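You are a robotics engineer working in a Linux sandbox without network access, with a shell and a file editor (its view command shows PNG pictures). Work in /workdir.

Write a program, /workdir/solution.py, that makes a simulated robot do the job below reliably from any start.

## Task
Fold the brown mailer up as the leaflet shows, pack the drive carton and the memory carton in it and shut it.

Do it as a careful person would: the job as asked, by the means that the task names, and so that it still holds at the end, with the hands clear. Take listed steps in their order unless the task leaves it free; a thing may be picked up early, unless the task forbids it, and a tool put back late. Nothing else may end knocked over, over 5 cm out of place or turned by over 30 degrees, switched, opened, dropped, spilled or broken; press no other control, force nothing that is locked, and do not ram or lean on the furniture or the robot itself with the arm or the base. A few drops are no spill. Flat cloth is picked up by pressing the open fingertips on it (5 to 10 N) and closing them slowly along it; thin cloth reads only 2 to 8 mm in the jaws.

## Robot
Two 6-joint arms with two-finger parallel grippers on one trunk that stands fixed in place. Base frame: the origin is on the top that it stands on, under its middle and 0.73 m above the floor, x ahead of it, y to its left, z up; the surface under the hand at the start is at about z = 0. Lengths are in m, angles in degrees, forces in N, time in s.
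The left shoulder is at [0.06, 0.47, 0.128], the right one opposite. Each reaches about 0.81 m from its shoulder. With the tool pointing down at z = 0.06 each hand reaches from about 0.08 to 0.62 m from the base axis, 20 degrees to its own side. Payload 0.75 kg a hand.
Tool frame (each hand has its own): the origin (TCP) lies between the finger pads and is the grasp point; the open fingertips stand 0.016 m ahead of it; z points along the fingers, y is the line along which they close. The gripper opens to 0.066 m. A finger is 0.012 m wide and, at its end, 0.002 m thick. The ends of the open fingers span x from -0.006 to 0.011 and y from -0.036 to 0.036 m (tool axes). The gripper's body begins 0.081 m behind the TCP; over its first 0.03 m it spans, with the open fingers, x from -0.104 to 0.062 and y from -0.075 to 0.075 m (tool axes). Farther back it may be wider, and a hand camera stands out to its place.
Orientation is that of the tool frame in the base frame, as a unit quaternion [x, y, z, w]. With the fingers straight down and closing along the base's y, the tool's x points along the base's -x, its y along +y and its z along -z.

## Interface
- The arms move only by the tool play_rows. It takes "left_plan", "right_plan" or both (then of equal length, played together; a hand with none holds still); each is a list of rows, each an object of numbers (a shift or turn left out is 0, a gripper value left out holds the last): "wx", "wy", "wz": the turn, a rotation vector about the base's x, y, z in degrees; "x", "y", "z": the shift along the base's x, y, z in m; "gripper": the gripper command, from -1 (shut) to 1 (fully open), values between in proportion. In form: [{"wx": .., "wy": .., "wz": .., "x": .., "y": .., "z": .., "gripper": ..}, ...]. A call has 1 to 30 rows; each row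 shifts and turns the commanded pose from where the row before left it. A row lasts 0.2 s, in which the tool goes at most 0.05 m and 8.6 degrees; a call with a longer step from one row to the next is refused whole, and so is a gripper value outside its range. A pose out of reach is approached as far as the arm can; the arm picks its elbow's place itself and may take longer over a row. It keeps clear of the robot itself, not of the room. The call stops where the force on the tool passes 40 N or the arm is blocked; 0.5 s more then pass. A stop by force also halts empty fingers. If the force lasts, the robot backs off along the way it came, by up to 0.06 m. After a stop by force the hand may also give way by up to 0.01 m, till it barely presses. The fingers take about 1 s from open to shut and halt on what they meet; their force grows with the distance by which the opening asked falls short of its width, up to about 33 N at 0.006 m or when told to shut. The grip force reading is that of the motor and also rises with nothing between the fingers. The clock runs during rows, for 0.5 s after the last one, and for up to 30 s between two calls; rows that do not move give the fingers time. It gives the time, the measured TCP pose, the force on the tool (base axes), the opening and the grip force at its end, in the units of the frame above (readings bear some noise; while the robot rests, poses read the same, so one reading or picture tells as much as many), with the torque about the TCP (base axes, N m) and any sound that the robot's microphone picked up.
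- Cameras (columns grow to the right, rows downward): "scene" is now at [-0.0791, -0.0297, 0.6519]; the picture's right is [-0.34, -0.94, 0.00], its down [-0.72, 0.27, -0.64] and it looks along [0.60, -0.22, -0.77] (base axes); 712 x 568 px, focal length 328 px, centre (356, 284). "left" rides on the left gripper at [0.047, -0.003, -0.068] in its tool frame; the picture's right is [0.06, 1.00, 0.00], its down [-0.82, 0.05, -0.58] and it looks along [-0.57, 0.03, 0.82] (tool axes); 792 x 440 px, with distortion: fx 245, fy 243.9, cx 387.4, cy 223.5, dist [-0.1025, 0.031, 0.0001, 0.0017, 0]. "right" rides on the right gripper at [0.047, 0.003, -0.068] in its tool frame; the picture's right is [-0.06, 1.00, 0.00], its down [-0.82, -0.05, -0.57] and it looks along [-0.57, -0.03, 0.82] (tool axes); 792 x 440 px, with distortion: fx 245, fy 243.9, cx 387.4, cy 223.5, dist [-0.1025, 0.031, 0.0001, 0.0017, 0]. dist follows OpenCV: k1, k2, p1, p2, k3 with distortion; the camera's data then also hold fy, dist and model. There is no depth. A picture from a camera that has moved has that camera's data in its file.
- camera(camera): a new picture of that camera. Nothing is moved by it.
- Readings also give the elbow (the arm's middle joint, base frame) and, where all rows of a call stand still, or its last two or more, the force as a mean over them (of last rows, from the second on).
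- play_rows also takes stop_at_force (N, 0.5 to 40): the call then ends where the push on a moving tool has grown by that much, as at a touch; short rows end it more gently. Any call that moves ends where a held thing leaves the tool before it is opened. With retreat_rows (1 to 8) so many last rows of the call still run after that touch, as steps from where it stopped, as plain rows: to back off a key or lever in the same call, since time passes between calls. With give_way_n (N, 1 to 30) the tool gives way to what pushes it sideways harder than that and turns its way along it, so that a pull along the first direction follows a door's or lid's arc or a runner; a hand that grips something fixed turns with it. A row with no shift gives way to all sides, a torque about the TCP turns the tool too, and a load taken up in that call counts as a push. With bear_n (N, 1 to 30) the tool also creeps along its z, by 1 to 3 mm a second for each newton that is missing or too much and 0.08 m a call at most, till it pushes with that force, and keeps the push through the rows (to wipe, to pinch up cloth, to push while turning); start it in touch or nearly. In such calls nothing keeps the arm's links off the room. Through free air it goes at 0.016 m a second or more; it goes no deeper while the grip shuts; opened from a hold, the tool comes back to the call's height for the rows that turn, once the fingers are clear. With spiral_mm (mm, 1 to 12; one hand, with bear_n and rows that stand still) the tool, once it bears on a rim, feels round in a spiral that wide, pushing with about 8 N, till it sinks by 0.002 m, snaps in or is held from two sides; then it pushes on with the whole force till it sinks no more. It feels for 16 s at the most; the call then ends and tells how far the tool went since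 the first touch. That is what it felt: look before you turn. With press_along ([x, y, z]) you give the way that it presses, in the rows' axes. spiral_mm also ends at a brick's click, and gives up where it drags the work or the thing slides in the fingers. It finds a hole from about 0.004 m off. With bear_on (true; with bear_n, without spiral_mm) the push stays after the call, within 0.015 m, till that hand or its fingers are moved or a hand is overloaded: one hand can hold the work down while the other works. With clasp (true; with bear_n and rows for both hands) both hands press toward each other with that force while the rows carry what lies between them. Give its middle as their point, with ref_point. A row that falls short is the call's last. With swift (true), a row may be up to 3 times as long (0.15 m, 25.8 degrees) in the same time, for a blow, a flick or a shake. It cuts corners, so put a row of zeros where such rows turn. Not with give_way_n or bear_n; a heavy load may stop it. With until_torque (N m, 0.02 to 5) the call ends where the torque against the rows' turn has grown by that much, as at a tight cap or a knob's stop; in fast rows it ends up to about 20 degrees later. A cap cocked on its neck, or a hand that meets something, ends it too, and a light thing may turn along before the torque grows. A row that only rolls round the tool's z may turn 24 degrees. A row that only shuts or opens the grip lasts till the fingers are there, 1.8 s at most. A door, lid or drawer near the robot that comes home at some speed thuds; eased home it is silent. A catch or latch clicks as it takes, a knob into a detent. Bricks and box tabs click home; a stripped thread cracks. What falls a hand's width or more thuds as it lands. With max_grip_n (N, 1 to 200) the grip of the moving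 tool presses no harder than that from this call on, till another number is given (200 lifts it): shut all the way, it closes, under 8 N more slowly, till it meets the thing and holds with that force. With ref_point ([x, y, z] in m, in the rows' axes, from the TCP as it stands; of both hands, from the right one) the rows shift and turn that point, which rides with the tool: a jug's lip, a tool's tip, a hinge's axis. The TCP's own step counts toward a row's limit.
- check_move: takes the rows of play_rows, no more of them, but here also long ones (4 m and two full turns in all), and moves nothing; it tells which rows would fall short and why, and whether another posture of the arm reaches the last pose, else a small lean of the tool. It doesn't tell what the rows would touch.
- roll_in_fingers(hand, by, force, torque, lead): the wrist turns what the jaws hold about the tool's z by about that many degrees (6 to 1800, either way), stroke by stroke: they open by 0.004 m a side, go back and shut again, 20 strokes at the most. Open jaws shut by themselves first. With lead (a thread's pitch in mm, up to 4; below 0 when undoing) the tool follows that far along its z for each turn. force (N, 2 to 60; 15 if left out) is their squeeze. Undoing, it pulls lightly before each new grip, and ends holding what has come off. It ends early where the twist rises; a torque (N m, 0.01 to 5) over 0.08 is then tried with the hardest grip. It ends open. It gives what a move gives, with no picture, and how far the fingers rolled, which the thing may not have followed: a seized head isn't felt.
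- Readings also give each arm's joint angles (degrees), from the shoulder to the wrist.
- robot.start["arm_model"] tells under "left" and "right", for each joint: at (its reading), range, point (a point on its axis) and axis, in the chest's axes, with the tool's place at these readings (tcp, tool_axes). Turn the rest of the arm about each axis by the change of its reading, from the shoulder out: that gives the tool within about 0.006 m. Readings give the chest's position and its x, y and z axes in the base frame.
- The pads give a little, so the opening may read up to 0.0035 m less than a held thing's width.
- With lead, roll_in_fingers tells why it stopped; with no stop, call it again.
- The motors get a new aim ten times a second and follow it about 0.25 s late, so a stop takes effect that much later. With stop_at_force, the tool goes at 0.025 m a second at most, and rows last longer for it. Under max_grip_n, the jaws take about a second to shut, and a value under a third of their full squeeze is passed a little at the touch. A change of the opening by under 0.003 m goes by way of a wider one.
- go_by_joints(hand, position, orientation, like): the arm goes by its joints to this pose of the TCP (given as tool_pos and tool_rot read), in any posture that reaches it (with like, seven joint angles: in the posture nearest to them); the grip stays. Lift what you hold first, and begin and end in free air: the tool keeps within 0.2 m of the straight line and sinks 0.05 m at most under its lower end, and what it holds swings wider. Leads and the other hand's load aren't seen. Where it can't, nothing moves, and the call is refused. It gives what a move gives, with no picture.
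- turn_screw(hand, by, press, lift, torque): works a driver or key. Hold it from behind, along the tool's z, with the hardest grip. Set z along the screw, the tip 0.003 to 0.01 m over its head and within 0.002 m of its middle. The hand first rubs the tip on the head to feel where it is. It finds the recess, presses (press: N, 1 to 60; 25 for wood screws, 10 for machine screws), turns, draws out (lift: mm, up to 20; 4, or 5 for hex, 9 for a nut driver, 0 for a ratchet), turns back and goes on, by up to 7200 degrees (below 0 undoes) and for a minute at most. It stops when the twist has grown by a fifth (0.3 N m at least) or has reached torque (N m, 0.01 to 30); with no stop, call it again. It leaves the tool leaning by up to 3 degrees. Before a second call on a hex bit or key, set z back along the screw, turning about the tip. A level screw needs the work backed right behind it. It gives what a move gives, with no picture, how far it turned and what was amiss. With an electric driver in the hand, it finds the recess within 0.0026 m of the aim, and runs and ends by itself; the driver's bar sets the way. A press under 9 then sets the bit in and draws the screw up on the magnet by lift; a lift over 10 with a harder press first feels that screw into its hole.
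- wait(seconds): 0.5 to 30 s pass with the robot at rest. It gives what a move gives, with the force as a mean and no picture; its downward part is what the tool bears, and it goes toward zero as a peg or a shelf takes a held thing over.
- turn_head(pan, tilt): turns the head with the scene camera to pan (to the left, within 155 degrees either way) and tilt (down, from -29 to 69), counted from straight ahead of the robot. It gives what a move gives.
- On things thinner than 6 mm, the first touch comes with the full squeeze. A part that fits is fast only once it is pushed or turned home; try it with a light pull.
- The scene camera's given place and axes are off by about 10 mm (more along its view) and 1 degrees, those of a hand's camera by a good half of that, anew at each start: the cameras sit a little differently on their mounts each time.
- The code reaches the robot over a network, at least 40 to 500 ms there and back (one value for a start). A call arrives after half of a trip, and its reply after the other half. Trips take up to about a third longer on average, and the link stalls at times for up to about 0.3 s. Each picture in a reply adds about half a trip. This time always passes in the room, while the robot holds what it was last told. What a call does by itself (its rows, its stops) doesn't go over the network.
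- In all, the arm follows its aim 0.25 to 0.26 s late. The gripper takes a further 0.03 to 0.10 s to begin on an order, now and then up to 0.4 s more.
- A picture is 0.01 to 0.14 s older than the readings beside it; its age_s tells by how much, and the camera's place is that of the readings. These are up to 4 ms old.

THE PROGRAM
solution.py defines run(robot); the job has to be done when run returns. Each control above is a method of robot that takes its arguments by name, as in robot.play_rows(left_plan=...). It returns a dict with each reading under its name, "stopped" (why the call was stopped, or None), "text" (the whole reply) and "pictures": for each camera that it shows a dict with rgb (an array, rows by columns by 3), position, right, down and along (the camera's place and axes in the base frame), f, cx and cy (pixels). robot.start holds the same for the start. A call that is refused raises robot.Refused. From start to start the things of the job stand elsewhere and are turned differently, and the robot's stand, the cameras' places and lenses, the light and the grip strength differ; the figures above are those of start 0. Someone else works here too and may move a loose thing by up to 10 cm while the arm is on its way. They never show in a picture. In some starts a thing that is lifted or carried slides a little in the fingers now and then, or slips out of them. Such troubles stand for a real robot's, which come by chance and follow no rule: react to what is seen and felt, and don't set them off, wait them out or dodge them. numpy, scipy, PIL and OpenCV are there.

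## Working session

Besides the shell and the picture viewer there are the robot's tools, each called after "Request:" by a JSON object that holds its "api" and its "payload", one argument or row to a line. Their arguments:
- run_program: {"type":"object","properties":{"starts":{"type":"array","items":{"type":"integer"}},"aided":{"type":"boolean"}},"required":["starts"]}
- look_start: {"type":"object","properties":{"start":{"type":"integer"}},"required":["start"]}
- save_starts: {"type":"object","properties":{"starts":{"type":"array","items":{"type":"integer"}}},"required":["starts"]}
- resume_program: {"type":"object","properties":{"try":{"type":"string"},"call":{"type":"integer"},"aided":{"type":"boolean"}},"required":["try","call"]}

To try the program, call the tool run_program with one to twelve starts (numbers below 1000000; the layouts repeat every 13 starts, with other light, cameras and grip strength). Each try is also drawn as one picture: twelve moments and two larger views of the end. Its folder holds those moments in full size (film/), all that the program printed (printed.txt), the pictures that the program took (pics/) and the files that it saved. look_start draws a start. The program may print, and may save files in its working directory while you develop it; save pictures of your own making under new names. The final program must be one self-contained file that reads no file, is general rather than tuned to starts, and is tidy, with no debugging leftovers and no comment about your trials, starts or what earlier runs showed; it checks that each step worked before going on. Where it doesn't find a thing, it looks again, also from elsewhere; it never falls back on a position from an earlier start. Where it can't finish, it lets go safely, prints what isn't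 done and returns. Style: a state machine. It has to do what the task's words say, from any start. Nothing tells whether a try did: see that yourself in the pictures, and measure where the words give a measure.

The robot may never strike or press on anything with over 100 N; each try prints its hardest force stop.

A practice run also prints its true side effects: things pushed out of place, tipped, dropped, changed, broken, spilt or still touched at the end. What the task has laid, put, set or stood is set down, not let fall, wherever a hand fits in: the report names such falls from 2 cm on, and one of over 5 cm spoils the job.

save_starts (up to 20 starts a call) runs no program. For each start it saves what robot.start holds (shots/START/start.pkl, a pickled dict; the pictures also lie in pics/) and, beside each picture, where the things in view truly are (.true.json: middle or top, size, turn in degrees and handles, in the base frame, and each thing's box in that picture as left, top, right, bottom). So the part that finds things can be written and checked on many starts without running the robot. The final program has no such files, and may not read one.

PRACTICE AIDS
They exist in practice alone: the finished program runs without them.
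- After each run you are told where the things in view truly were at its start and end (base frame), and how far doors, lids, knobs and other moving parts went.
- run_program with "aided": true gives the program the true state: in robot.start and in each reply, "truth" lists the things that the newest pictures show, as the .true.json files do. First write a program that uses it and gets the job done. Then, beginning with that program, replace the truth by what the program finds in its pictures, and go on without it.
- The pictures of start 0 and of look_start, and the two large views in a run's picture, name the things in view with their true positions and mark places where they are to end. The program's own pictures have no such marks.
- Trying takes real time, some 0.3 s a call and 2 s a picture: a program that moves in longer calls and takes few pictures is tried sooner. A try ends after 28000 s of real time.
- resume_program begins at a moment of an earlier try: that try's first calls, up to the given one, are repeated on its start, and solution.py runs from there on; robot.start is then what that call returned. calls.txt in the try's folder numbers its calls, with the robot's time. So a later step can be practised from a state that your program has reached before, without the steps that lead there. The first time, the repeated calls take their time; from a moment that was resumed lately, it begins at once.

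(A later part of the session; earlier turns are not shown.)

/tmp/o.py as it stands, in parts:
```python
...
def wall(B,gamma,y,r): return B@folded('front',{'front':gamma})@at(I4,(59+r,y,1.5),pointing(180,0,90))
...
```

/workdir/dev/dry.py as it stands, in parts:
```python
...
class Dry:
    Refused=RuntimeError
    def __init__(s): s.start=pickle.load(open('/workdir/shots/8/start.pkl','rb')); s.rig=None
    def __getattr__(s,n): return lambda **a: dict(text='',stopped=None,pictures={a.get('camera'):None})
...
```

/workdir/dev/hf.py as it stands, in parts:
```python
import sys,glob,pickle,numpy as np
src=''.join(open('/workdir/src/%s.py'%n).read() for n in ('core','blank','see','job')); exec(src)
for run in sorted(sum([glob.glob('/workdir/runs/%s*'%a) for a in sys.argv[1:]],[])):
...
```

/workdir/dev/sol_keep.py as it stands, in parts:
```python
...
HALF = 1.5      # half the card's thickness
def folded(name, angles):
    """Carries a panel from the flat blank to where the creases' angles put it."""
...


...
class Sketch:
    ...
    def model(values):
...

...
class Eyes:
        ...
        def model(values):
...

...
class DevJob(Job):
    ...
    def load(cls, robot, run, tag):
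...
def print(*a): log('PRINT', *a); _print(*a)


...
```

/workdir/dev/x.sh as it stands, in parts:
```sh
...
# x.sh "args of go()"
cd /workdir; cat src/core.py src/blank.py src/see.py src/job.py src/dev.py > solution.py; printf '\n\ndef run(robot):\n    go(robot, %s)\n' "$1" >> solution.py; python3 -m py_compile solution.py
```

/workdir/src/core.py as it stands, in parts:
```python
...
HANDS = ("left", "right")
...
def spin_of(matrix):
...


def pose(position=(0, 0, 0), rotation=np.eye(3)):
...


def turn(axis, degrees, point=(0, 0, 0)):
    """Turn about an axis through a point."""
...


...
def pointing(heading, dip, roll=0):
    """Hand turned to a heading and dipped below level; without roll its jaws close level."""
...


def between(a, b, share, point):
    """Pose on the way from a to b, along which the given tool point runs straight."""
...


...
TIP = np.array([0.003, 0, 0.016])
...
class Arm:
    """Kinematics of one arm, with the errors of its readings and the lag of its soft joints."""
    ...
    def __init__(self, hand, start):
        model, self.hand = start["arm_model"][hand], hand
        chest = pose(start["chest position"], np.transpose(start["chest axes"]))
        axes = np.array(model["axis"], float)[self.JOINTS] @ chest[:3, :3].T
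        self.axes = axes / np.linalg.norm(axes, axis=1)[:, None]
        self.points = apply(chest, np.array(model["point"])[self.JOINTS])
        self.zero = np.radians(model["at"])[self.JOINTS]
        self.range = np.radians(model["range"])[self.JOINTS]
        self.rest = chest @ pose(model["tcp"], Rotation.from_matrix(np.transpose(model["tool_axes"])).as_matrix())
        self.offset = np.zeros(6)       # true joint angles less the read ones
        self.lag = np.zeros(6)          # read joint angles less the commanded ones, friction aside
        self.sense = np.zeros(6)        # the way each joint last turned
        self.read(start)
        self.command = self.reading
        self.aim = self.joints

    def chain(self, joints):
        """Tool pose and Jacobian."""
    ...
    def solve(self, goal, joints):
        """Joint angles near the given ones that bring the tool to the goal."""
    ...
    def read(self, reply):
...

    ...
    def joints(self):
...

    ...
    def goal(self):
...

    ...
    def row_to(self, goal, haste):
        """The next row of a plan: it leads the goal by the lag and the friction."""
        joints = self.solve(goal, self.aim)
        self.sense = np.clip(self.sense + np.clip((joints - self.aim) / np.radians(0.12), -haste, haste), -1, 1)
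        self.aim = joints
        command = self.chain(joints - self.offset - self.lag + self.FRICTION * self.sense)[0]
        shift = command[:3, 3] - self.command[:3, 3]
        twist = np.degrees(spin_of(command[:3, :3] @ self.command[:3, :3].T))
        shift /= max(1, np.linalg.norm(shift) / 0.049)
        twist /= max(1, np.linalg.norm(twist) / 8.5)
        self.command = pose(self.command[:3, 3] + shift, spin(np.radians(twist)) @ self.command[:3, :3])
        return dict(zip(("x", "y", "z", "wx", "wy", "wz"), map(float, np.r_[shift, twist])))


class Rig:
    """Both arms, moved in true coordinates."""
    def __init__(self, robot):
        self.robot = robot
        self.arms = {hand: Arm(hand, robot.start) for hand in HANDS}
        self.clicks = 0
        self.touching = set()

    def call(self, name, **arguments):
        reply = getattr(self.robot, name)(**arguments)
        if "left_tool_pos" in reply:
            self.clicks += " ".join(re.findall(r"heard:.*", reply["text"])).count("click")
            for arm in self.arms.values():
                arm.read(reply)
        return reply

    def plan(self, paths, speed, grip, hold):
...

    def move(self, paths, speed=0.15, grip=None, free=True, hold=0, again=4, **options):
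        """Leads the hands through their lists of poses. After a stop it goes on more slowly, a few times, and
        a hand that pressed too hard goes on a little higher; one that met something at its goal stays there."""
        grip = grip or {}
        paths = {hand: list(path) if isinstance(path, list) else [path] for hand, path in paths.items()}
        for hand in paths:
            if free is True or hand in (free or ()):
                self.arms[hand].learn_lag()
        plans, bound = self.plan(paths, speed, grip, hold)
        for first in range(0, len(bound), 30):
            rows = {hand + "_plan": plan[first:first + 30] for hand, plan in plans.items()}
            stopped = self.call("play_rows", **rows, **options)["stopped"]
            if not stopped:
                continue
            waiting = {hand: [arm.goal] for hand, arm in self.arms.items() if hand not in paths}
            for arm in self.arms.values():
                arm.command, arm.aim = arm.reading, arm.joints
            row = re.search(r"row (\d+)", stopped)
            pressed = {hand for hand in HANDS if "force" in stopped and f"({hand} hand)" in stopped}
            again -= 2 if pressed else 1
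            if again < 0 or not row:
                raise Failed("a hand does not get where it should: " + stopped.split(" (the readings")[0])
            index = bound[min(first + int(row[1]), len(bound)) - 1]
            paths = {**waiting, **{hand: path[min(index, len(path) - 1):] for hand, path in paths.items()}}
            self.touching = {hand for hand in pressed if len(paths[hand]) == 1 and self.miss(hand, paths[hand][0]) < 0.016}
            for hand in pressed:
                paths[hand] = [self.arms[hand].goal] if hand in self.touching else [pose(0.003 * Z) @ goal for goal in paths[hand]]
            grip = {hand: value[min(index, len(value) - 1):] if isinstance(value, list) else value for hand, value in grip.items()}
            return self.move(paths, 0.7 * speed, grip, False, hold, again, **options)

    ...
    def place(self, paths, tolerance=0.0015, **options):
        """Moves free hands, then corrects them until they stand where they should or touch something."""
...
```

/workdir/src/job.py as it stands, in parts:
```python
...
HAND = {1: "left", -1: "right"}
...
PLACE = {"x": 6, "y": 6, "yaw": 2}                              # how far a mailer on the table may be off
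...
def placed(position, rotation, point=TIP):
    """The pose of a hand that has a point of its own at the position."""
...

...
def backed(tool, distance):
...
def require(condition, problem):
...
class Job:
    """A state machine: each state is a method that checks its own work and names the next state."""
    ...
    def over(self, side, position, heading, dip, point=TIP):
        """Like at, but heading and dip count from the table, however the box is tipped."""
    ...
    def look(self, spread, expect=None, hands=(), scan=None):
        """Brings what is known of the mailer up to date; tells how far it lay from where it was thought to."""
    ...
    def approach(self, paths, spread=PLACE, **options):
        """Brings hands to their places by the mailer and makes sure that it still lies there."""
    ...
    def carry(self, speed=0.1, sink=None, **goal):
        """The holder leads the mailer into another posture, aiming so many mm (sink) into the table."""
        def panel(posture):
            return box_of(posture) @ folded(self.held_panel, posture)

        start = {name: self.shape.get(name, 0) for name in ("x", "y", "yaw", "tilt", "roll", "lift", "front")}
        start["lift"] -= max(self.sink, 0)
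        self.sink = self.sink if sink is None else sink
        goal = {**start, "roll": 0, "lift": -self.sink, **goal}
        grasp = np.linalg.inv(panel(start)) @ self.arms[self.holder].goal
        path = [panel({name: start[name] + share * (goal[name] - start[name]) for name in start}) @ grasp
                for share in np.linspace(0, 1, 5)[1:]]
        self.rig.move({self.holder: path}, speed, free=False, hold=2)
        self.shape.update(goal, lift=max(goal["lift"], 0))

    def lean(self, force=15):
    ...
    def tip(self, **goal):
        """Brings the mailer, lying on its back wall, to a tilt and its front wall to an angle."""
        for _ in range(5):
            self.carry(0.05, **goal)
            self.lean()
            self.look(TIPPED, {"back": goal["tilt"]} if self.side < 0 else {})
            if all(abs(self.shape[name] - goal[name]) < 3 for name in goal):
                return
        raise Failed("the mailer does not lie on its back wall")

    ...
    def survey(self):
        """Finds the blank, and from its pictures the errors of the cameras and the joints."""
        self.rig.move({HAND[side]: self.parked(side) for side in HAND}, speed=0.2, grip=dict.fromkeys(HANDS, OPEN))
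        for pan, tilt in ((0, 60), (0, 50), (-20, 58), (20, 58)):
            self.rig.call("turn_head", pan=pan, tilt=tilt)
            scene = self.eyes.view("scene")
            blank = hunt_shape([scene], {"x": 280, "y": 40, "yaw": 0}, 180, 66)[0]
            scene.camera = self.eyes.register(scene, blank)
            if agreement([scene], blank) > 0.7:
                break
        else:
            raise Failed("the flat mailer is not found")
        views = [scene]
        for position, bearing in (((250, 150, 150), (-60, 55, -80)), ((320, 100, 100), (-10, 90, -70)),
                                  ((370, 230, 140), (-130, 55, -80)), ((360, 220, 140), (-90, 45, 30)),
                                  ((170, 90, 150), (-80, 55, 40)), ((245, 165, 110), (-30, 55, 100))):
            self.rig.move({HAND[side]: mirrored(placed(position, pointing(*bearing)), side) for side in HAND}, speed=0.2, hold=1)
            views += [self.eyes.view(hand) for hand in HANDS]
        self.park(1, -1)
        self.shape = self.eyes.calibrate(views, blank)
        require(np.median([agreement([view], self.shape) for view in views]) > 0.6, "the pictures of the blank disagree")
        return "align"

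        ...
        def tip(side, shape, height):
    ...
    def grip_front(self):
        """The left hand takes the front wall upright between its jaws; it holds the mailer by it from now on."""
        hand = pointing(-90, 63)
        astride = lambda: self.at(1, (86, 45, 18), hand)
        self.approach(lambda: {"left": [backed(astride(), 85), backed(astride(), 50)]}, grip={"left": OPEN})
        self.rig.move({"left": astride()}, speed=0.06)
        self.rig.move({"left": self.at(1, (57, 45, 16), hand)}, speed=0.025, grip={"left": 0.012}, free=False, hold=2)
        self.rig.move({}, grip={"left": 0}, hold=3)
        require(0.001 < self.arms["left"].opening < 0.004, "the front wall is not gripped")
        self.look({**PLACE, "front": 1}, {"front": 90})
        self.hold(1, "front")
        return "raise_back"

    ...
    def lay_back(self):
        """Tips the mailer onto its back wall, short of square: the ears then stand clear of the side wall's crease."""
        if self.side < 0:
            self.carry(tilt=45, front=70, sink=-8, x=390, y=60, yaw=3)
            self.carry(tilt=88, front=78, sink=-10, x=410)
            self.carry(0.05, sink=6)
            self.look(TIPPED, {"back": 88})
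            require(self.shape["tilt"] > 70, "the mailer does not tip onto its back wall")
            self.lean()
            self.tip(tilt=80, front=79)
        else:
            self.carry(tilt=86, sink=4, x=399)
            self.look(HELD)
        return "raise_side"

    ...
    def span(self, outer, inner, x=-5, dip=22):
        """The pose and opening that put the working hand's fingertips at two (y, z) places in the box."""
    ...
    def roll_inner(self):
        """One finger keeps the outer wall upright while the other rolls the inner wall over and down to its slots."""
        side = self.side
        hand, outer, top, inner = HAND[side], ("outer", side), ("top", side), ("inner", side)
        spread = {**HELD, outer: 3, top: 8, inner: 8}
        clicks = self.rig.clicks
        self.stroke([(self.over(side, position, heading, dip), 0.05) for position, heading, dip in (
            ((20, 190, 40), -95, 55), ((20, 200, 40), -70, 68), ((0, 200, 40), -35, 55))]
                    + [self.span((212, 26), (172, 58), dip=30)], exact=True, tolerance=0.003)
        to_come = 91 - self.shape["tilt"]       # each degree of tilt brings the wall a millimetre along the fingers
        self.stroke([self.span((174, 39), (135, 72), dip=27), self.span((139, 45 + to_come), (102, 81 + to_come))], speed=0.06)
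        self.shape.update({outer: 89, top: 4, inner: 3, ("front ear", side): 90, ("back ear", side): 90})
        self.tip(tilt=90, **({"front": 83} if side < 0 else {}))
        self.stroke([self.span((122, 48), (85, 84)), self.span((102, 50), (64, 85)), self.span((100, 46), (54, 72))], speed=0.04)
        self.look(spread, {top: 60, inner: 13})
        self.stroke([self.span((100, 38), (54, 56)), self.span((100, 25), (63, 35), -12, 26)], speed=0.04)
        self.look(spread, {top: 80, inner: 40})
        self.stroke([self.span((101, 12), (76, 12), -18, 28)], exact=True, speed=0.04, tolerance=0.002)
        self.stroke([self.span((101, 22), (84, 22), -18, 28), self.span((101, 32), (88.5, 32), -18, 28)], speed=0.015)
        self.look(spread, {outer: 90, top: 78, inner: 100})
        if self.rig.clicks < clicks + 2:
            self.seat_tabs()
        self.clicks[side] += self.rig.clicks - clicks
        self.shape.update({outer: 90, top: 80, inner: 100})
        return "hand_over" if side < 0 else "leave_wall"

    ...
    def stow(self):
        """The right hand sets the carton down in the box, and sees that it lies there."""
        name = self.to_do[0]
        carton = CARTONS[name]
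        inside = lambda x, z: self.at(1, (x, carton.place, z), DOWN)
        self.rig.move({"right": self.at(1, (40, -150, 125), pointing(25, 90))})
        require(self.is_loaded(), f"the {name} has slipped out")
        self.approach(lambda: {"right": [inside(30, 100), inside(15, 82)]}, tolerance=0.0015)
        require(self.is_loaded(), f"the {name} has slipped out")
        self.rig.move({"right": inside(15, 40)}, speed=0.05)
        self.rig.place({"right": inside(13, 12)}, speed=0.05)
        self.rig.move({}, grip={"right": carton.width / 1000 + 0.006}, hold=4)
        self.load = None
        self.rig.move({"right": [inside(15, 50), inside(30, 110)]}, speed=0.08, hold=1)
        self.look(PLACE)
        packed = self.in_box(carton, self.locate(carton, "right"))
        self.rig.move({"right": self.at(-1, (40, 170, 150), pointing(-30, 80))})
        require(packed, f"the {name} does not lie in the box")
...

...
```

Request:
{"api": "run_program", "payload": {
  "starts": [3],
  "aided": true
}}

```text
start 3: the program ran to its end; ended at 32 s after 16 calls; force stops 0; side effects: none; picture: runs/090_start3/film.png
truly, at the start (base frame, m): brown mailer middle [0.349, 0.031, 0.002], turned 109.0 degrees; drive carton middle [0.272, -0.437, 0.013], turned 27.0 degrees; brown mailer inside top [0.345, 0.029, 0.003], turned 109.0 degrees; memory carton middle [0.228, -0.347, 0.013], turned 27.0 degrees; order tray middle [0.25, -0.392, 0.006], turned 27.0 degrees; brown mailer right inner wall middle [0.285, 0.219, 0.002], turned to 0.0 degrees (shut 90.0, open 0.0); brown mailer left inner wall middle [0.412, -0.158, 0.002], turned to 0.0 degrees (shut 90.0, open 0.0); brown mailer right front ear middle [0.395, 0.174, 0.002], turned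 to -0.0 degrees (shut 90.0, open 0.0); brown mailer right wall top middle [0.296, 0.187, 0.002], turned to 0.0 degrees (shut 90.0, open 0.0); brown mailer left wall top middle [0.402, -0.126, 0.002], turned to 0.0 degrees (shut 90.0, open 0.0); brown mailer left back ear middle [0.303, -0.113, 0.002], turned to 0.0 degrees (shut 90.0, open 0.0); brown mailer left outer wall middle [0.39, -0.092, 0.002], turned to -0.0 degrees (shut 90.0, open 0.0); brown mailer left lid wing middle [0.213, -0.131, 0.002], turned to 0.0 degrees (shut 90.0, open 0.0); brown mailer right outer wall middle [0.307, 0.154, 0.002], turned to -0.0 degrees (shut 90.0, open 0.0); brown mailer left front ear middle [0.472, -0.056, 0.002], turned to -0.0 degrees (shut 90.0, open 0.0); brown mailer right back ear middle [0.226, 0.117, 0.002], turned to 0.0 degrees (shut 90.0, open 0.0)
truly, at the end (base frame, m): brown mailer middle [0.349, 0.031, 0.002], turned 109.0 degrees; drive carton middle [0.272, -0.437, 0.013], turned 27.0 degrees; brown mailer inside top [0.345, 0.029, 0.003], turned 109.0 degrees; memory carton middle [0.228, -0.347, 0.013], turned 27.0 degrees; brown mailer right inner wall middle [0.285, 0.219, 0.002], turned to 0.0 degrees (shut 90.0, open 0.0); brown mailer right wall top middle [0.296, 0.187, 0.002], turned to 0.0 degrees (shut 90.0, open 0.0); brown mailer right outer wall middle [0.307, 0.154, 0.002], turned to -0.0 degrees (shut 90.0, open 0.0); brown mailer right front ear middle [0.395, 0.174, 0.002], turned to -0.0 degrees (shut 90.0, open 0.0); brown mailer right back ear middle [0.226, 0.117, 0.002], turned to 0.0 degrees (shut 90.0, open 0.0); brown mailer front wall middle [0.434, 0.06, 0.002], turned to 0.0 degrees (shut 90.0, open 0.0); brown mailer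 right lid wing middle [0.143, 0.078, 0.002], turned to 0.0 degrees (shut 90.0, open 0.0); brown mailer back wall middle [0.263, 0.002, 0.002], turned to -0.0 degrees (shut 90.0, open 0.0); order tray middle [0.25, -0.392, 0.006], turned 27.0 degrees; brown mailer left inner wall middle [0.412, -0.158, 0.002], turned to 0.0 degrees (shut 90.0, open 0.0); brown mailer lid middle [0.179, -0.027, 0.002], turned to -0.0 degrees (shut 90.0, open 0.0); brown mailer left wall top middle [0.402, -0.126, 0.002], turned to 0.0 degrees (shut 90.0, open 0.0)
truly, parts that move: brown mailer right inner wall turns from 90 (shut) to 0 (open) degrees: 0 at the start, 0 to 0 on the way, 0 at the end; brown mailer left inner wall turns from 90 (shut) to 0 (open) degrees: 0 at the start, 0 to 0 on the way, 0 at the end; brown mailer right front ear turns from 90 (shut) to 0 (open) degrees: -0 at the start, -0 to -0 on the way, -0 at the end; brown mailer right wall top turns from 90 (shut) to 0 (open) degrees: 0 at the start, 0 to 0 on the way, 0 at the end; brown mailer left wall top turns from 90 (shut) to 0 (open) degrees: 0 at the start, 0 to 0 on the way, 0 at the end; brown mailer left back ear turns from 90 (shut) to 0 (open) degrees: 0 at the start, 0 to 0 on the way, 0 at the end; brown mailer left outer wall turns from 90 (shut) to 0 (open) degrees: -0 at the start, -0 to -0 on the way, -0 at the end; brown mailer left lid wing turns from 90 (shut) to 0 (open) degrees: 0 at the start, 0 to 0 on the way, 0 at the end
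parked cmd-read [-0.2  0.2  7.2] [-0.8 -0.6 -0.2] 
sync cmd-read [ 0.1 -0.2  6.7] [-0.9 -0.7 -0.2] (6.8, None, [])
parked cmd-read [-0.8  0.3 14.3] [-1.8 -1.7 -0.3] 
mid cmd-read [-2.   0.8  8.6] [-0.9 -1.3  0.2] (13.9, None, ["left joints allow a turn about the tool's z of: [170.0, -170.0]"])
parked cmd-read [ 0.7  1.6 12.4] [-1.4 -1.6  0.1] 
end cmd-read [ 0.1 -1.6  4.1] [-72.1  -0.6   0.4] (19.4, None, ["left joints allow a turn about the tool's z of: [180.0, -160.0]"])
back cmd-read [-0.   1.6  9.3] [-1.3 -1.1 -0.1] (22.1, None, ["left joints allow a turn about the tool's z of: [170.0, -170.0]"])
sync cmd-read [-0.2  0.   0.4] [-0.  -0.1  0. ] (23.0, None, [])
parked cmd-read [ 1.9 -0.  13.1] [-1.5 -1.4 -0.2] 
mid2 cmd-read [-1.4  1.8  8.7] [-1.4 -1.3  0. ] (30.5, None, ["left joints allow a turn about the tool's z of: [170.0, -170.0]"])
stop cmd-read [-1.4  1.8  8.2] [-1.2 -1.2  0. ] (31.5, "stopped in row 2 (left hand): the force on the tool changed by as much as was asked; the commanded pose now lies on the row's line, as far along as the tool got", ["left joints allow a turn about the tool's z of: [170.0, -170.0]", "stopped in row 2 (left hand): the force on the tool changed by as much as was asked; the commanded pose now lies on the row's line, as far along as the tool got"])
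```

```bash
cd /workdir; cat src/core.py > solution.py; cat >> solution.py <<'E'

def run(robot):
    np.set_printoptions(precision=1,suppress=True,linewidth=200)
    rig=Rig(robot); a=rig.arms['right']
    def off(tag,r=None):
        print(tag,'cmd-read',(a.command[:3,3]-a.reading[:3,3])*1e3,np.degrees(spin_of(a.command[:3,:3]@a.reading[:3,:3].T)), '' if r is None else (r['stopped'],[l for l in r['text'].split('\n') if not re.match(r'(left|right_|chest|clock|head|right joints)',l)]))
    P=pose((.3,-.25,.2),pointing(40,80)); Q=pose((.3,-.2,.15),pointing(40,80))
    rig.move({'right':[Q,P]},free=False,hold=2); off('parked')
    r=rig.call('play_rows',right_plan=[{'z':.03}]*9+[{'z':-.03}]*9+[{'x':0.}]*2); off('mid',r)
    rig.move({'right':[Q,P]},free=False,hold=2); off('parked')
    r=rig.call('play_rows',right_plan=[{'z':.03}]*9); off('end',r)
    r=rig.call('play_rows',right_plan=[{'z':-.03}]*9+[{'x':0.}]*2); off('back',r)
E
```

```text
(no output)
```

Request:
{"api": "run_program", "payload": {
  "starts": [3],
  "aided": true
}}

```text
start 3: the program ran to its end; ended at 12 s after 5 calls; force stops 0; side effects: none; picture: runs/091_start3/film.png
truly, at the start (base frame, m): brown mailer middle [0.349, 0.031, 0.002], turned 109.0 degrees; drive carton middle [0.272, -0.437, 0.013], turned 27.0 degrees; brown mailer inside top [0.345, 0.029, 0.003], turned 109.0 degrees; memory carton middle [0.228, -0.347, 0.013], turned 27.0 degrees; order tray middle [0.25, -0.392, 0.006], turned 27.0 degrees; brown mailer right inner wall middle [0.285, 0.219, 0.002], turned to 0.0 degrees (shut 90.0, open 0.0); brown mailer left inner wall middle [0.412, -0.158, 0.002], turned to 0.0 degrees (shut 90.0, open 0.0); brown mailer right front ear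 middle [0.395, 0.174, 0.002], turned to -0.0 degrees (shut 90.0, open 0.0); brown mailer right wall top middle [0.296, 0.187, 0.002], turned to 0.0 degrees (shut 90.0, open 0.0); brown mailer left wall top middle [0.402, -0.126, 0.002], turned to 0.0 degrees (shut 90.0, open 0.0); brown mailer left back ear middle [0.303, -0.113, 0.002], turned to 0.0 degrees (shut 90.0, open 0.0); brown mailer left outer wall middle [0.39, -0.092, 0.002], turned to -0.0 degrees (shut 90.0, open 0.0); brown mailer left lid wing middle [0.213, -0.131, 0.002], turned to 0.0 degrees (shut 90.0, open 0.0); brown mailer right outer wall middle [0.307, 0.154, 0.002], turned to -0.0 degrees (shut 90.0, open 0.0); brown mailer left front ear middle [0.472, -0.056, 0.002], turned to -0.0 degrees (shut 90.0, open 0.0); brown mailer right back ear middle [0.226, 0.117, 0.002], turned to 0.0 degrees (shut 90.0, open 0.0)
truly, at the end (base frame, m): brown mailer middle [0.349, 0.031, 0.002], turned 109.0 degrees; drive carton middle [0.272, -0.437, 0.013], turned 27.0 degrees; brown mailer inside top [0.345, 0.029, 0.003], turned 109.0 degrees; memory carton middle [0.228, -0.347, 0.013], turned 27.0 degrees; brown mailer left back ear middle [0.303, -0.113, 0.002], turned to 0.0 degrees (shut 90.0, open 0.0); order tray middle [0.25, -0.392, 0.006], turned 27.0 degrees; brown mailer left lid wing middle [0.213, -0.131, 0.002], turned to 0.0 degrees (shut 90.0, open 0.0); brown mailer left inner wall middle [0.412, -0.158, 0.002], turned to 0.0 degrees (shut 90.0, open 0.0); brown mailer left wall top middle [0.402, -0.126, 0.002], turned to 0.0 degrees (shut 90.0, open 0.0); brown mailer left outer wall middle [0.39, -0.092, 0.002], turned to -0.0 degrees (shut 90.0, open 0.0); brown mailer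 lid middle [0.179, -0.027, 0.002], turned to -0.0 degrees (shut 90.0, open 0.0); brown mailer back wall middle [0.263, 0.002, 0.002], turned to -0.0 degrees (shut 90.0, open 0.0); brown mailer left front ear middle [0.472, -0.056, 0.002], turned to -0.0 degrees (shut 90.0, open 0.0); brown mailer tuck flap middle [0.098, -0.054, 0.002], turned to -0.0 degrees (shut 90.0, open 0.0); brown mailer right inner wall middle [0.285, 0.219, 0.002], turned to 0.0 degrees (shut 90.0, open 0.0); brown mailer right front ear middle [0.395, 0.174, 0.002], turned to -0.0 degrees (shut 90.0, open 0.0)
truly, parts that move: brown mailer right inner wall turns from 90 (shut) to 0 (open) degrees: 0 at the start, 0 to 0 on the way, 0 at the end; brown mailer left inner wall turns from 90 (shut) to 0 (open) degrees: 0 at the start, 0 to 0 on the way, 0 at the end; brown mailer right front ear turns from 90 (shut) to 0 (open) degrees: -0 at the start, -0 to -0 on the way, -0 at the end; brown mailer right wall top turns from 90 (shut) to 0 (open) degrees: 0 at the start, 0 to 0 on the way, 0 at the end; brown mailer left wall top turns from 90 (shut) to 0 (open) degrees: 0 at the start, 0 to 0 on the way, 0 at the end; brown mailer left back ear turns from 90 (shut) to 0 (open) degrees: 0 at the start, 0 to 0 on the way, 0 at the end; brown mailer left outer wall turns from 90 (shut) to 0 (open) degrees: -0 at the start, -0 to -0 on the way, -0 at the end; brown mailer left lid wing turns from 90 (shut) to 0 (open) degrees: 0 at the start, 0 to 0 on the way, 0 at the end
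parked cmd-read [ 3.2 -0.3  7.1] [ 0.9 -1.2 -0.2] 
mid cmd-read [  -0.3   -0.6 -237.3] [-0.3 -0.1 -0.2] (None, ['right hand out of reach, approached as far as the arm can: row 8 (row 8: joint 5 at its end (1 is at the shoulder); short by 0.005 m and 0.0 degrees)'])
parked cmd-read [   0.7   -1.5 -237.3] [-0.3 -0.  -0. ] 
end cmd-read [   0.7   -1.4 -237.5] [-0.3  0.1 -0. ] (None, ['right hand out of reach, approached as far as the arm can: row 1 (row 1: joint 5 at its end (1 is at the shoulder); short by 0.03 m and 0.0 degrees)'])
back cmd-read [ 5.3  1.  30.3] [-0.4  0.2 -0.3] (None, [])
```

```bash
cd /workdir; rm -rf runs/090* runs/091*
python3 - <<'E'
p='src/core.py'; s=open(p).read()
s=s.replace("""        command = self.chain(joints - self.offset - self.lag + self.FRICTION * self.sense)[0]
""","""        command = self.chain(np.clip(joints - self.offset - self.lag + self.FRICTION * self.sense, *self.range.T))[0]
""")
s=s.replace("""        self.range = np.radians(model["range"])[self.JOINTS]
""","""        self.range = np.radians(np.add(model["range"], [1, -1]))[self.JOINTS]
""")
s=s.replace("""        self.touching = set()

    def call(""","""        self.touching = set()

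    def settle(self):
        \"\"\"Commands each hand to where it is read, so that the commanded poses are known.\"\"\"
        for hand, arm in self.arms.items():
            self.call("go_by_joints", hand=hand, position=arm.command[:3, 3].tolist(),
                      orientation=Rotation.from_matrix(arm.command[:3, :3]).as_quat().tolist(),
                      like=np.insert(np.degrees(arm.read_joints), 2, 0).tolist())

    def call(""")
s=s.replace("""            stopped = self.call("play_rows", **rows, **options)["stopped"]
            if not stopped:
""","""            reply = self.call("play_rows", **rows, **options)
            stopped = reply["stopped"] or "".join(re.findall(r".* hand out of reach.*", reply["text"]))
            if not stopped:
""")
s=s.replace("""            pressed = {hand for hand in HANDS if "force" in stopped and f"({hand} hand)" in stopped}
            again -= 2 if pressed else 1
""","""            pressed = {hand for hand in HANDS if f"{hand} hand" in stopped and "held thing" not in stopped}
            again -= 5 if pressed else 1
""").replace("hold=0, again=4,","hold=0, again=14,").replace("return self.move(paths, 0.7 * speed, grip","return self.move(paths, speed * (0.7 if pressed else 1), grip")
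s=s.replace("""        \"\"\"Leads the hands through their lists of poses. After a stop it goes on more slowly, a few times, and
        a hand that pressed too hard goes on a little higher; one that met something at its goal stays there.\"\"\"""","""        \"\"\"Leads the hands through their lists of poses, and goes on after a stop, a few times. A hand that was
        held up goes on more slowly and a little higher; one that met something at its goal stays there.\"\"\"""")
open(p,'w').write(s)

p='src/job.py'; s=open(p).read()
s=s.replace("""        \"\"\"Finds the blank, and from its pictures the errors of the cameras and the joints.\"\"\"
""","""        \"\"\"Finds the blank, and from its pictures the errors of the cameras and the joints.\"\"\"
        self.rig.settle()
""")
a=s.index("        hand = pointing(-90, 63)\n"); b=s.index('        self.look({**PLACE, "front": 1}, {"front": 90})')
s=s[:a]+'''        def astride(front, depth=0):
            return self.box @ folded("front", {"front": front}) @ placed((75 + depth, 45, HALF), turn(Y, 90)[:3, :3] @ pointing(-90, 63))

        slope = np.clip(self.shape["front"] + 8, 50, 90)
        self.approach(lambda: {"left": [backed(astride(slope, 10), 90), backed(astride(slope, 10), 62)]}, grip={"left": 0.05})
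        self.rig.move({"left": astride(slope, 10)}, speed=0.06)
        self.rig.move({"left": astride(slope)}, speed=0.02, grip={"left": 0.012}, hold=2)
        self.rig.move({}, grip={"left": 0}, hold=4)
        require(0.001 < self.arms["left"].opening < 0.004, "the front wall is not gripped")
        self.rig.move({"left": [astride(front) for front in np.linspace(slope, 90, 4)[1:]]}, speed=0.06, free=False, hold=2)
'''+s[b:]
s=s.replace('''        self.rig.move({self.holder: path}, speed, free=False, hold=2)
''','''        self.rig.move({self.holder: path}, speed, free=False, hold=2)
        require(self.arms[self.holder].opening > 0.001, "the mailer has slipped out")
''')
s=s.replace('''            if all(abs(self.shape[name] - goal[name]) < 3 for name in goal):''','''            if all(abs(self.shape[name] - goal[name]) < {"tilt": 3, "front": 2}[name] for name in goal):''')
s=s.replace('''{"front": 83} if side < 0''','''{"front": 85} if side < 0''').replace("self.tip(tilt=80, front=79)","self.tip(tilt=80, front=80)")
s=s.replace('''        self.rig.place({"right": inside(13, 12)}, speed=0.05)
''','''        self.rig.place({"right": inside(13, 17)}, speed=0.05)
        self.rig.place({"right": inside(4, 12)}, speed=0.03, tolerance=0.003)      # up to the back wall, clear of the flap's way
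''')
open(p,'w').write(s)
E
cat > dev/rp.py <<'E'
"""wrist margins along roll_inner's first stroke"""
import sys,pickle,numpy as np
exec(''.join(open('/workdir/src/%s.py'%n).read() for n in ('core','blank','see','job')))
np.set_printoptions(precision=0,suppress=True,linewidth=200)
st=pickle.load(open('/workdir/shots/8/start.pkl','rb'))
def test(way):
  for side,boxes in ((-1,[(410,60,3),(435,25,-1),(425,48,1),(395,65,6),(435,60,8)]),(1,[(399,0,0),(415,15,3),(385,-10,-3)])):
    out=[]
    for x,y,yaw in boxes:
        j=Job.__new__(Job); j.side=side; j.shape=dict(x=x,y=y,yaw=yaw,tilt=80 if side<0 else 86); a=Arm(HAND[side],st)
        P=[j.over(side,(35,175,70),-100,55)]+[j.over(side,p,h,d) for p,h,d in way]+[j.span((212,26),(172,58),dip=30)[0],j.span((174,39),(135,72),dip=27)[0],j.span((139,55),(102,91))[0]]
        q=a.solve(P[0],np.radians([40,3,115,38,53,-86] if side<0 else [40,3,115,38,53,-86])); Q=[]
        for A,B in zip(P,P[1:]):
            for s in np.linspace(0,1,15): q=a.solve(between(A,B,s,TIP),q); Q.append(np.degrees(q))
        Q=np.array(Q); out.append('p%.0f e%.0f %.0f/%.0f'%(abs(Q[:,4]).min(),Q[:,2].max(),abs(Q[:,3]).max(),abs(Q[:,5]).max()))
    print(side,out)
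for way in eval(sys.argv[1]): print(way); test(way)
E
python3 dev/rp.py "[(((20,190,40),-95,55),((20,200,40),-70,68),((0,200,40),-35,55)), (((30,200,35),-95,62),((40,215,25),-65,76),((30,215,30),-15,62),((10,205,35),-22,42)), (((30,200,35),-95,62),((40,200,25),-65,74),((30,200,25),-20,62),((10,200,35),-25,42))]"
```

```text
(((20, 190, 40), -95, 55), ((20, 200, 40), -70, 68), ((0, 200, 40), -35, 55))
-1 ['p12 e142 149/163', 'p12 e145 149/163', 'p12 e142 148/162', 'p9 e143 157/166', 'p2 e138 174/174']
1 ['p13 e154 147/165', 'p15 e154 143/164', 'p11 e154 153/167']
(((30, 200, 35), -95, 62), ((40, 215, 25), -65, 76), ((30, 215, 30), -15, 62), ((10, 205, 35), -22, 42))
-1 ['p23 e142 149/163', 'p24 e145 149/163', 'p24 e142 148/162', 'p21 e143 157/166', 'p13 e138 174/174']
1 ['p27 e154 147/165', 'p29 e154 143/164', 'p25 e154 153/167']
(((30, 200, 35), -95, 62), ((40, 200, 25), -65, 74), ((30, 200, 25), -20, 62), ((10, 200, 35), -25, 42))
-1 ['p22 e142 149/163', 'p23 e145 149/163', 'p22 e142 148/162', 'p20 e143 157/166', 'p12 e138 174/174']
1 ['p25 e154 147/165', 'p27 e154 143/164', 'p23 e154 153/167']
```

```bash
cd /workdir; ls; wc -l src/*.py; cat dev/x.sh; cat src/core.py
```

```text
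__pycache__
dev
log.txt
pics
runs
shots
solution.py
src
start0
   106 src/blank.py
   262 src/core.py
   118 src/dev.py
   738 src/job.py
   380 src/see.py
   185 src/stage.py
   155 src/stage_old.py
  1944 total
#!/bin/bash
# x.sh "args of go()"
cd /workdir; cat src/core.py src/blank.py src/see.py src/job.py src/dev.py > solution.py; printf '\n\ndef run(robot):\n    go(robot, %s)\n' "$1" >> solution.py; python3 -m py_compile solution.py
"""Folds a flat mailer into a box, packs two cartons in it and shuts it, with two arms."""
import re
from collections import Counter, namedtuple
from functools import lru_cache
from itertools import dropwhile

import cv2
import numpy as np
from scipy.fft import fft2, ifft2, next_fast_len
from scipy.ndimage import map_coordinates
from scipy.optimize import least_squares
from scipy.spatial.transform import Rotation

HANDS = ("left", "right")
X, Y, Z = np.eye(3)


class Failed(Exception):
    """A step did not do what it should."""


# ---------------------------------------------------------------- poses (4 x 4 matrices)

def spin(vector):
    """Rotation matrix of a rotation vector in radians."""
    return cv2.Rodrigues(np.asarray(vector, float))[0]


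def spin_of(matrix):
    return Rotation.from_matrix(matrix).as_rotvec()


def pose(position=(0, 0, 0), rotation=np.eye(3)):
    result = np.eye(4)
    result[:3, :3], result[:3, 3] = rotation, position
    return result


def turn(axis, degrees, point=(0, 0, 0)):
    """Turn about an axis through a point."""
    rotation = spin(np.radians(degrees) * np.asarray(axis, float))
    return pose(point - rotation @ point, rotation)


def apply(frame, points):
    return np.asarray(points, float) @ frame[:3, :3].T + frame[:3, 3]


def yaw_of(frame):
    return np.degrees(np.arctan2(frame[1, 0], frame[0, 0]))


def on_table(x, y, yaw):
    return pose((x, y, 0)) @ turn(Z, yaw)


def cos_sin(degrees):
    return np.cos(np.radians(degrees)), np.sin(np.radians(degrees))


def pointing(heading, dip, roll=0):
    """Hand turned to a heading and dipped below level; without roll its jaws close level."""
    level = np.array([[0, 0, 1], [0, 1, 0], [-1, 0, 0]])
    return (turn(Z, heading) @ turn(Y, dip) @ turn(X, roll))[:3, :3] @ level


def between(a, b, share, point):
    """Pose on the way from a to b, along which the given tool point runs straight."""
    rotation = spin(share * spin_of(b[:3, :3] @ a[:3, :3].T)) @ a[:3, :3]
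    return pose(apply(a, point) * (1 - share) + apply(b, point) * share - rotation @ point, rotation)


# ---------------------------------------------------------------- arms

TIP = np.array([0.003, 0, 0.016])
OPEN = 0.066


def jaws(opening):
    """The gripper command for an opening."""
    return float(np.clip(2 * opening / OPEN - 1, -1, 1))


class Arm:
    """Kinematics of one arm, with the errors of its readings and the lag of its soft joints."""
    JOINTS = [0, 1, 3, 4, 5, 6]
    FRICTION = np.radians([0.15, 0.8, 0.65, 0.25, 0.3, 0.15])

    def __init__(self, hand, start):
        model, self.hand = start["arm_model"][hand], hand
        chest = pose(start["chest position"], np.transpose(start["chest axes"]))
        axes = np.array(model["axis"], float)[self.JOINTS] @ chest[:3, :3].T
        self.axes = axes / np.linalg.norm(axes, axis=1)[:, None]
        self.points = apply(chest, np.array(model["point"])[self.JOINTS])
        self.zero = np.radians(model["at"])[self.JOINTS]
        self.range = np.radians(np.add(model["range"], [1, -1]))[self.JOINTS]
        self.rest = chest @ pose(model["tcp"], Rotation.from_matrix(np.transpose(model["tool_axes"])).as_matrix())
        self.offset = np.zeros(6)       # true joint angles less the read ones
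        self.lag = np.zeros(6)          # read joint angles less the commanded ones, friction aside
        self.sense = np.zeros(6)        # the way each joint last turned
        self.read(start)
        self.command = self.reading
        self.aim = self.joints

    def chain(self, joints):
        """Tool pose and Jacobian."""
        frame, axes, points = np.eye(4), [], []
        for axis, point, angle in zip(self.axes, self.points, joints - self.zero):
            axes.append(frame[:3, :3] @ axis)
            points.append(apply(frame, point))
            frame = frame @ turn(axis, np.degrees(angle), point)
        frame = frame @ self.rest
        return frame, np.c_[np.cross(axes, frame[:3, 3] - points), axes].T

    def solve(self, goal, joints):
        """Joint angles near the given ones that bring the tool to the goal."""
        for _ in range(30):
            frame, jacobian = self.chain(joints)
            error = np.r_[goal[:3, 3] - frame[:3, 3], spin_of(goal[:3, :3] @ frame[:3, :3].T)]
            if np.abs(error).max() < 2e-5:
                break
            step = np.linalg.solve(jacobian.T @ jacobian + 1e-5 * np.eye(6), jacobian.T @ error)
            joints = np.clip(joints + step / max(1, np.abs(step).max() / 0.4), *self.range.T)
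        return joints

    def read(self, reply):
        hand = self.hand
        self.reading = pose(reply[hand + "_tool_pos"], Rotation.from_quat(reply[hand + "_tool_rot"]).as_matrix())
        self.read_joints = self.solve(self.reading, np.radians(reply[hand + "_joint angles"])[self.JOINTS])
        self.opening = reply[hand + "_opening"]
        self.force = np.array(reply[hand + "_wrist_force"])

    @property
    def joints(self):
        return self.read_joints + self.offset

    @property
    def tool(self):
        return self.chain(self.joints)[0]

    @property
    def goal(self):
        return self.chain(self.aim)[0]

    def swing_to(self, goal):
        """The most that one of the big joints has to turn, in degrees: their drag reads as a force on the tool."""
        return np.degrees(np.abs(self.solve(goal, self.aim) - self.aim)[:3].max())

    def learn_lag(self):
        """Take the present shortfall of a free hand as the lag to be made up for."""
        commanded = self.solve(self.command, self.read_joints)
        self.lag = self.read_joints - commanded + self.FRICTION * self.sense
        self.aim = self.joints

    def row_to(self, goal, haste):
        """The next row of a plan: it leads the goal by the lag and the friction."""
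        joints = self.solve(goal, self.aim)
        self.sense = np.clip(self.sense + np.clip((joints - self.aim) / np.radians(0.12), -haste, haste), -1, 1)
        self.aim = joints
        command = self.chain(np.clip(joints - self.offset - self.lag + self.FRICTION * self.sense, *self.range.T))[0]
        shift = command[:3, 3] - self.command[:3, 3]
        twist = np.degrees(spin_of(command[:3, :3] @ self.command[:3, :3].T))
        shift /= max(1, np.linalg.norm(shift) / 0.049)
        twist /= max(1, np.linalg.norm(twist) / 8.5)
        self.command = pose(self.command[:3, 3] + shift, spin(np.radians(twist)) @ self.command[:3, :3])
        return dict(zip(("x", "y", "z", "wx", "wy", "wz"), map(float, np.r_[shift, twist])))


class Rig:
    """Both arms, moved in true coordinates."""

    def __init__(self, robot):
        self.robot = robot
        self.arms = {hand: Arm(hand, robot.start) for hand in HANDS}
        self.clicks = 0
        self.touching = set()

    def settle(self):
        """Commands each hand to where it is read, so that the commanded poses are known."""
        for hand, arm in self.arms.items():
            self.call("go_by_joints", hand=hand, position=arm.command[:3, 3].tolist(),
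                      orientation=Rotation.from_matrix(arm.command[:3, :3]).as_quat().tolist(),
                      like=np.insert(np.degrees(arm.read_joints), 2, 0).tolist())

    def call(self, name, **arguments):
        reply = getattr(self.robot, name)(**arguments)
        if "left_tool_pos" in reply:
            self.clicks += " ".join(re.findall(r"heard:.*", reply["text"])).count("click")
            for arm in self.arms.values():
                arm.read(reply)
        return reply

    def plan(self, paths, speed, grip, hold):
        """Rows that lead the hands through their poses in step, and the pose that each row is bound for."""
        last = {hand: self.arms[hand].goal for hand in paths}
        plans, bound = {hand: [] for hand in {*paths, *grip}}, []
        opening = {hand: self.arms[hand].opening for hand in grip}
        for index in range(max(map(len, paths.values()), default=0)):
            goals = {hand: path[min(index, len(path) - 1)] for hand, path in paths.items()}
            shift = max(np.linalg.norm(apply(goals[hand], TIP) - apply(last[hand], TIP)) for hand in paths)
            twist = max(np.linalg.norm(spin_of(goals[hand][:3, :3] @ last[hand][:3, :3].T)) for hand in paths)
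            swing = max(self.arms[hand].swing_to(goals[hand]) for hand in paths)
            count = int(max(shift / (0.2 * speed), np.degrees(twist) / min(6.5, 2 + 40 * speed), swing / (2 + 12 * speed))) + 1
            for step in range(1, count + 1):
                bound.append(index)
                for hand in paths:
                    goal = between(last[hand], goals[hand], step / count, TIP)
                    plans[hand].append(self.arms[hand].row_to(goal, haste=40 * speed))
                    if isinstance(grip.get(hand), list):
                        opening[hand] += (grip[hand][min(index, len(grip[hand]) - 1)] - opening[hand]) / (count + 1 - step)
                        plans[hand][-1]["gripper"] = jaws(opening[hand])
            last = goals
        bound += [bound[-1] if bound else 0] * max(hold, not bound)
        for hand, plan in plans.items():
            plan += [{"x": 0.0} for _ in range(len(bound) - len(plan))]
            if hand in grip and not isinstance(grip[hand], list):
                plan[0]["gripper"] = jaws(grip[hand])
        return plans, bound

    def move(self, paths, speed=0.15, grip=None, free=True, hold=0, again=14, **options):
        """Leads the hands through their lists of poses, and goes on after a stop, a few times. A hand that was
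        held up goes on more slowly and a little higher; one that met something at its goal stays there."""
        grip = grip or {}
        paths = {hand: list(path) if isinstance(path, list) else [path] for hand, path in paths.items()}
        for hand in paths:
            if free is True or hand in (free or ()):
                self.arms[hand].learn_lag()
        plans, bound = self.plan(paths, speed, grip, hold)
        for first in range(0, len(bound), 30):
            rows = {hand + "_plan": plan[first:first + 30] for hand, plan in plans.items()}
            reply = self.call("play_rows", **rows, **options)
            stopped = reply["stopped"] or "".join(re.findall(r".* hand out of reach.*", reply["text"]))
            if not stopped:
                continue
            waiting = {hand: [arm.goal] for hand, arm in self.arms.items() if hand not in paths}
            for arm in self.arms.values():
                arm.command, arm.aim = arm.reading, arm.joints
            row = re.search(r"row (\d+)", stopped)
            pressed = {hand for hand in HANDS if f"{hand} hand" in stopped and "held thing" not in stopped}
            again -= 5 if pressed else 1
            if again < 0 or not row:
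                raise Failed("a hand does not get where it should: " + stopped.split(" (the readings")[0])
            index = bound[min(first + int(row[1]), len(bound)) - 1]
            paths = {**waiting, **{hand: path[min(index, len(path) - 1):] for hand, path in paths.items()}}
            self.touching = {hand for hand in pressed if len(paths[hand]) == 1 and self.miss(hand, paths[hand][0]) < 0.016}
            for hand in pressed:
                paths[hand] = [self.arms[hand].goal] if hand in self.touching else [pose(0.003 * Z) @ goal for goal in paths[hand]]
            grip = {hand: value[min(index, len(value) - 1):] if isinstance(value, list) else value for hand, value in grip.items()}
            return self.move(paths, speed * (0.7 if pressed else 1), grip, False, hold, again, **options)

    def miss(self, hand, goal):
        return np.linalg.norm(apply(goal, TIP) - apply(self.arms[hand].tool, TIP))

    def place(self, paths, tolerance=0.0015, **options):
        """Moves free hands, then corrects them until they stand where they should or touch something."""
        self.touching = set()
        self.move(paths, **options)
        goals = {hand: path[-1] if isinstance(path, list) else path for hand, path in paths.items()}
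        for _ in range(3):
            goals = {hand: goal for hand, goal in goals.items() if hand not in self.touching and self.miss(hand, goal) > tolerance}
            if goals:
                self.move(goals)
```

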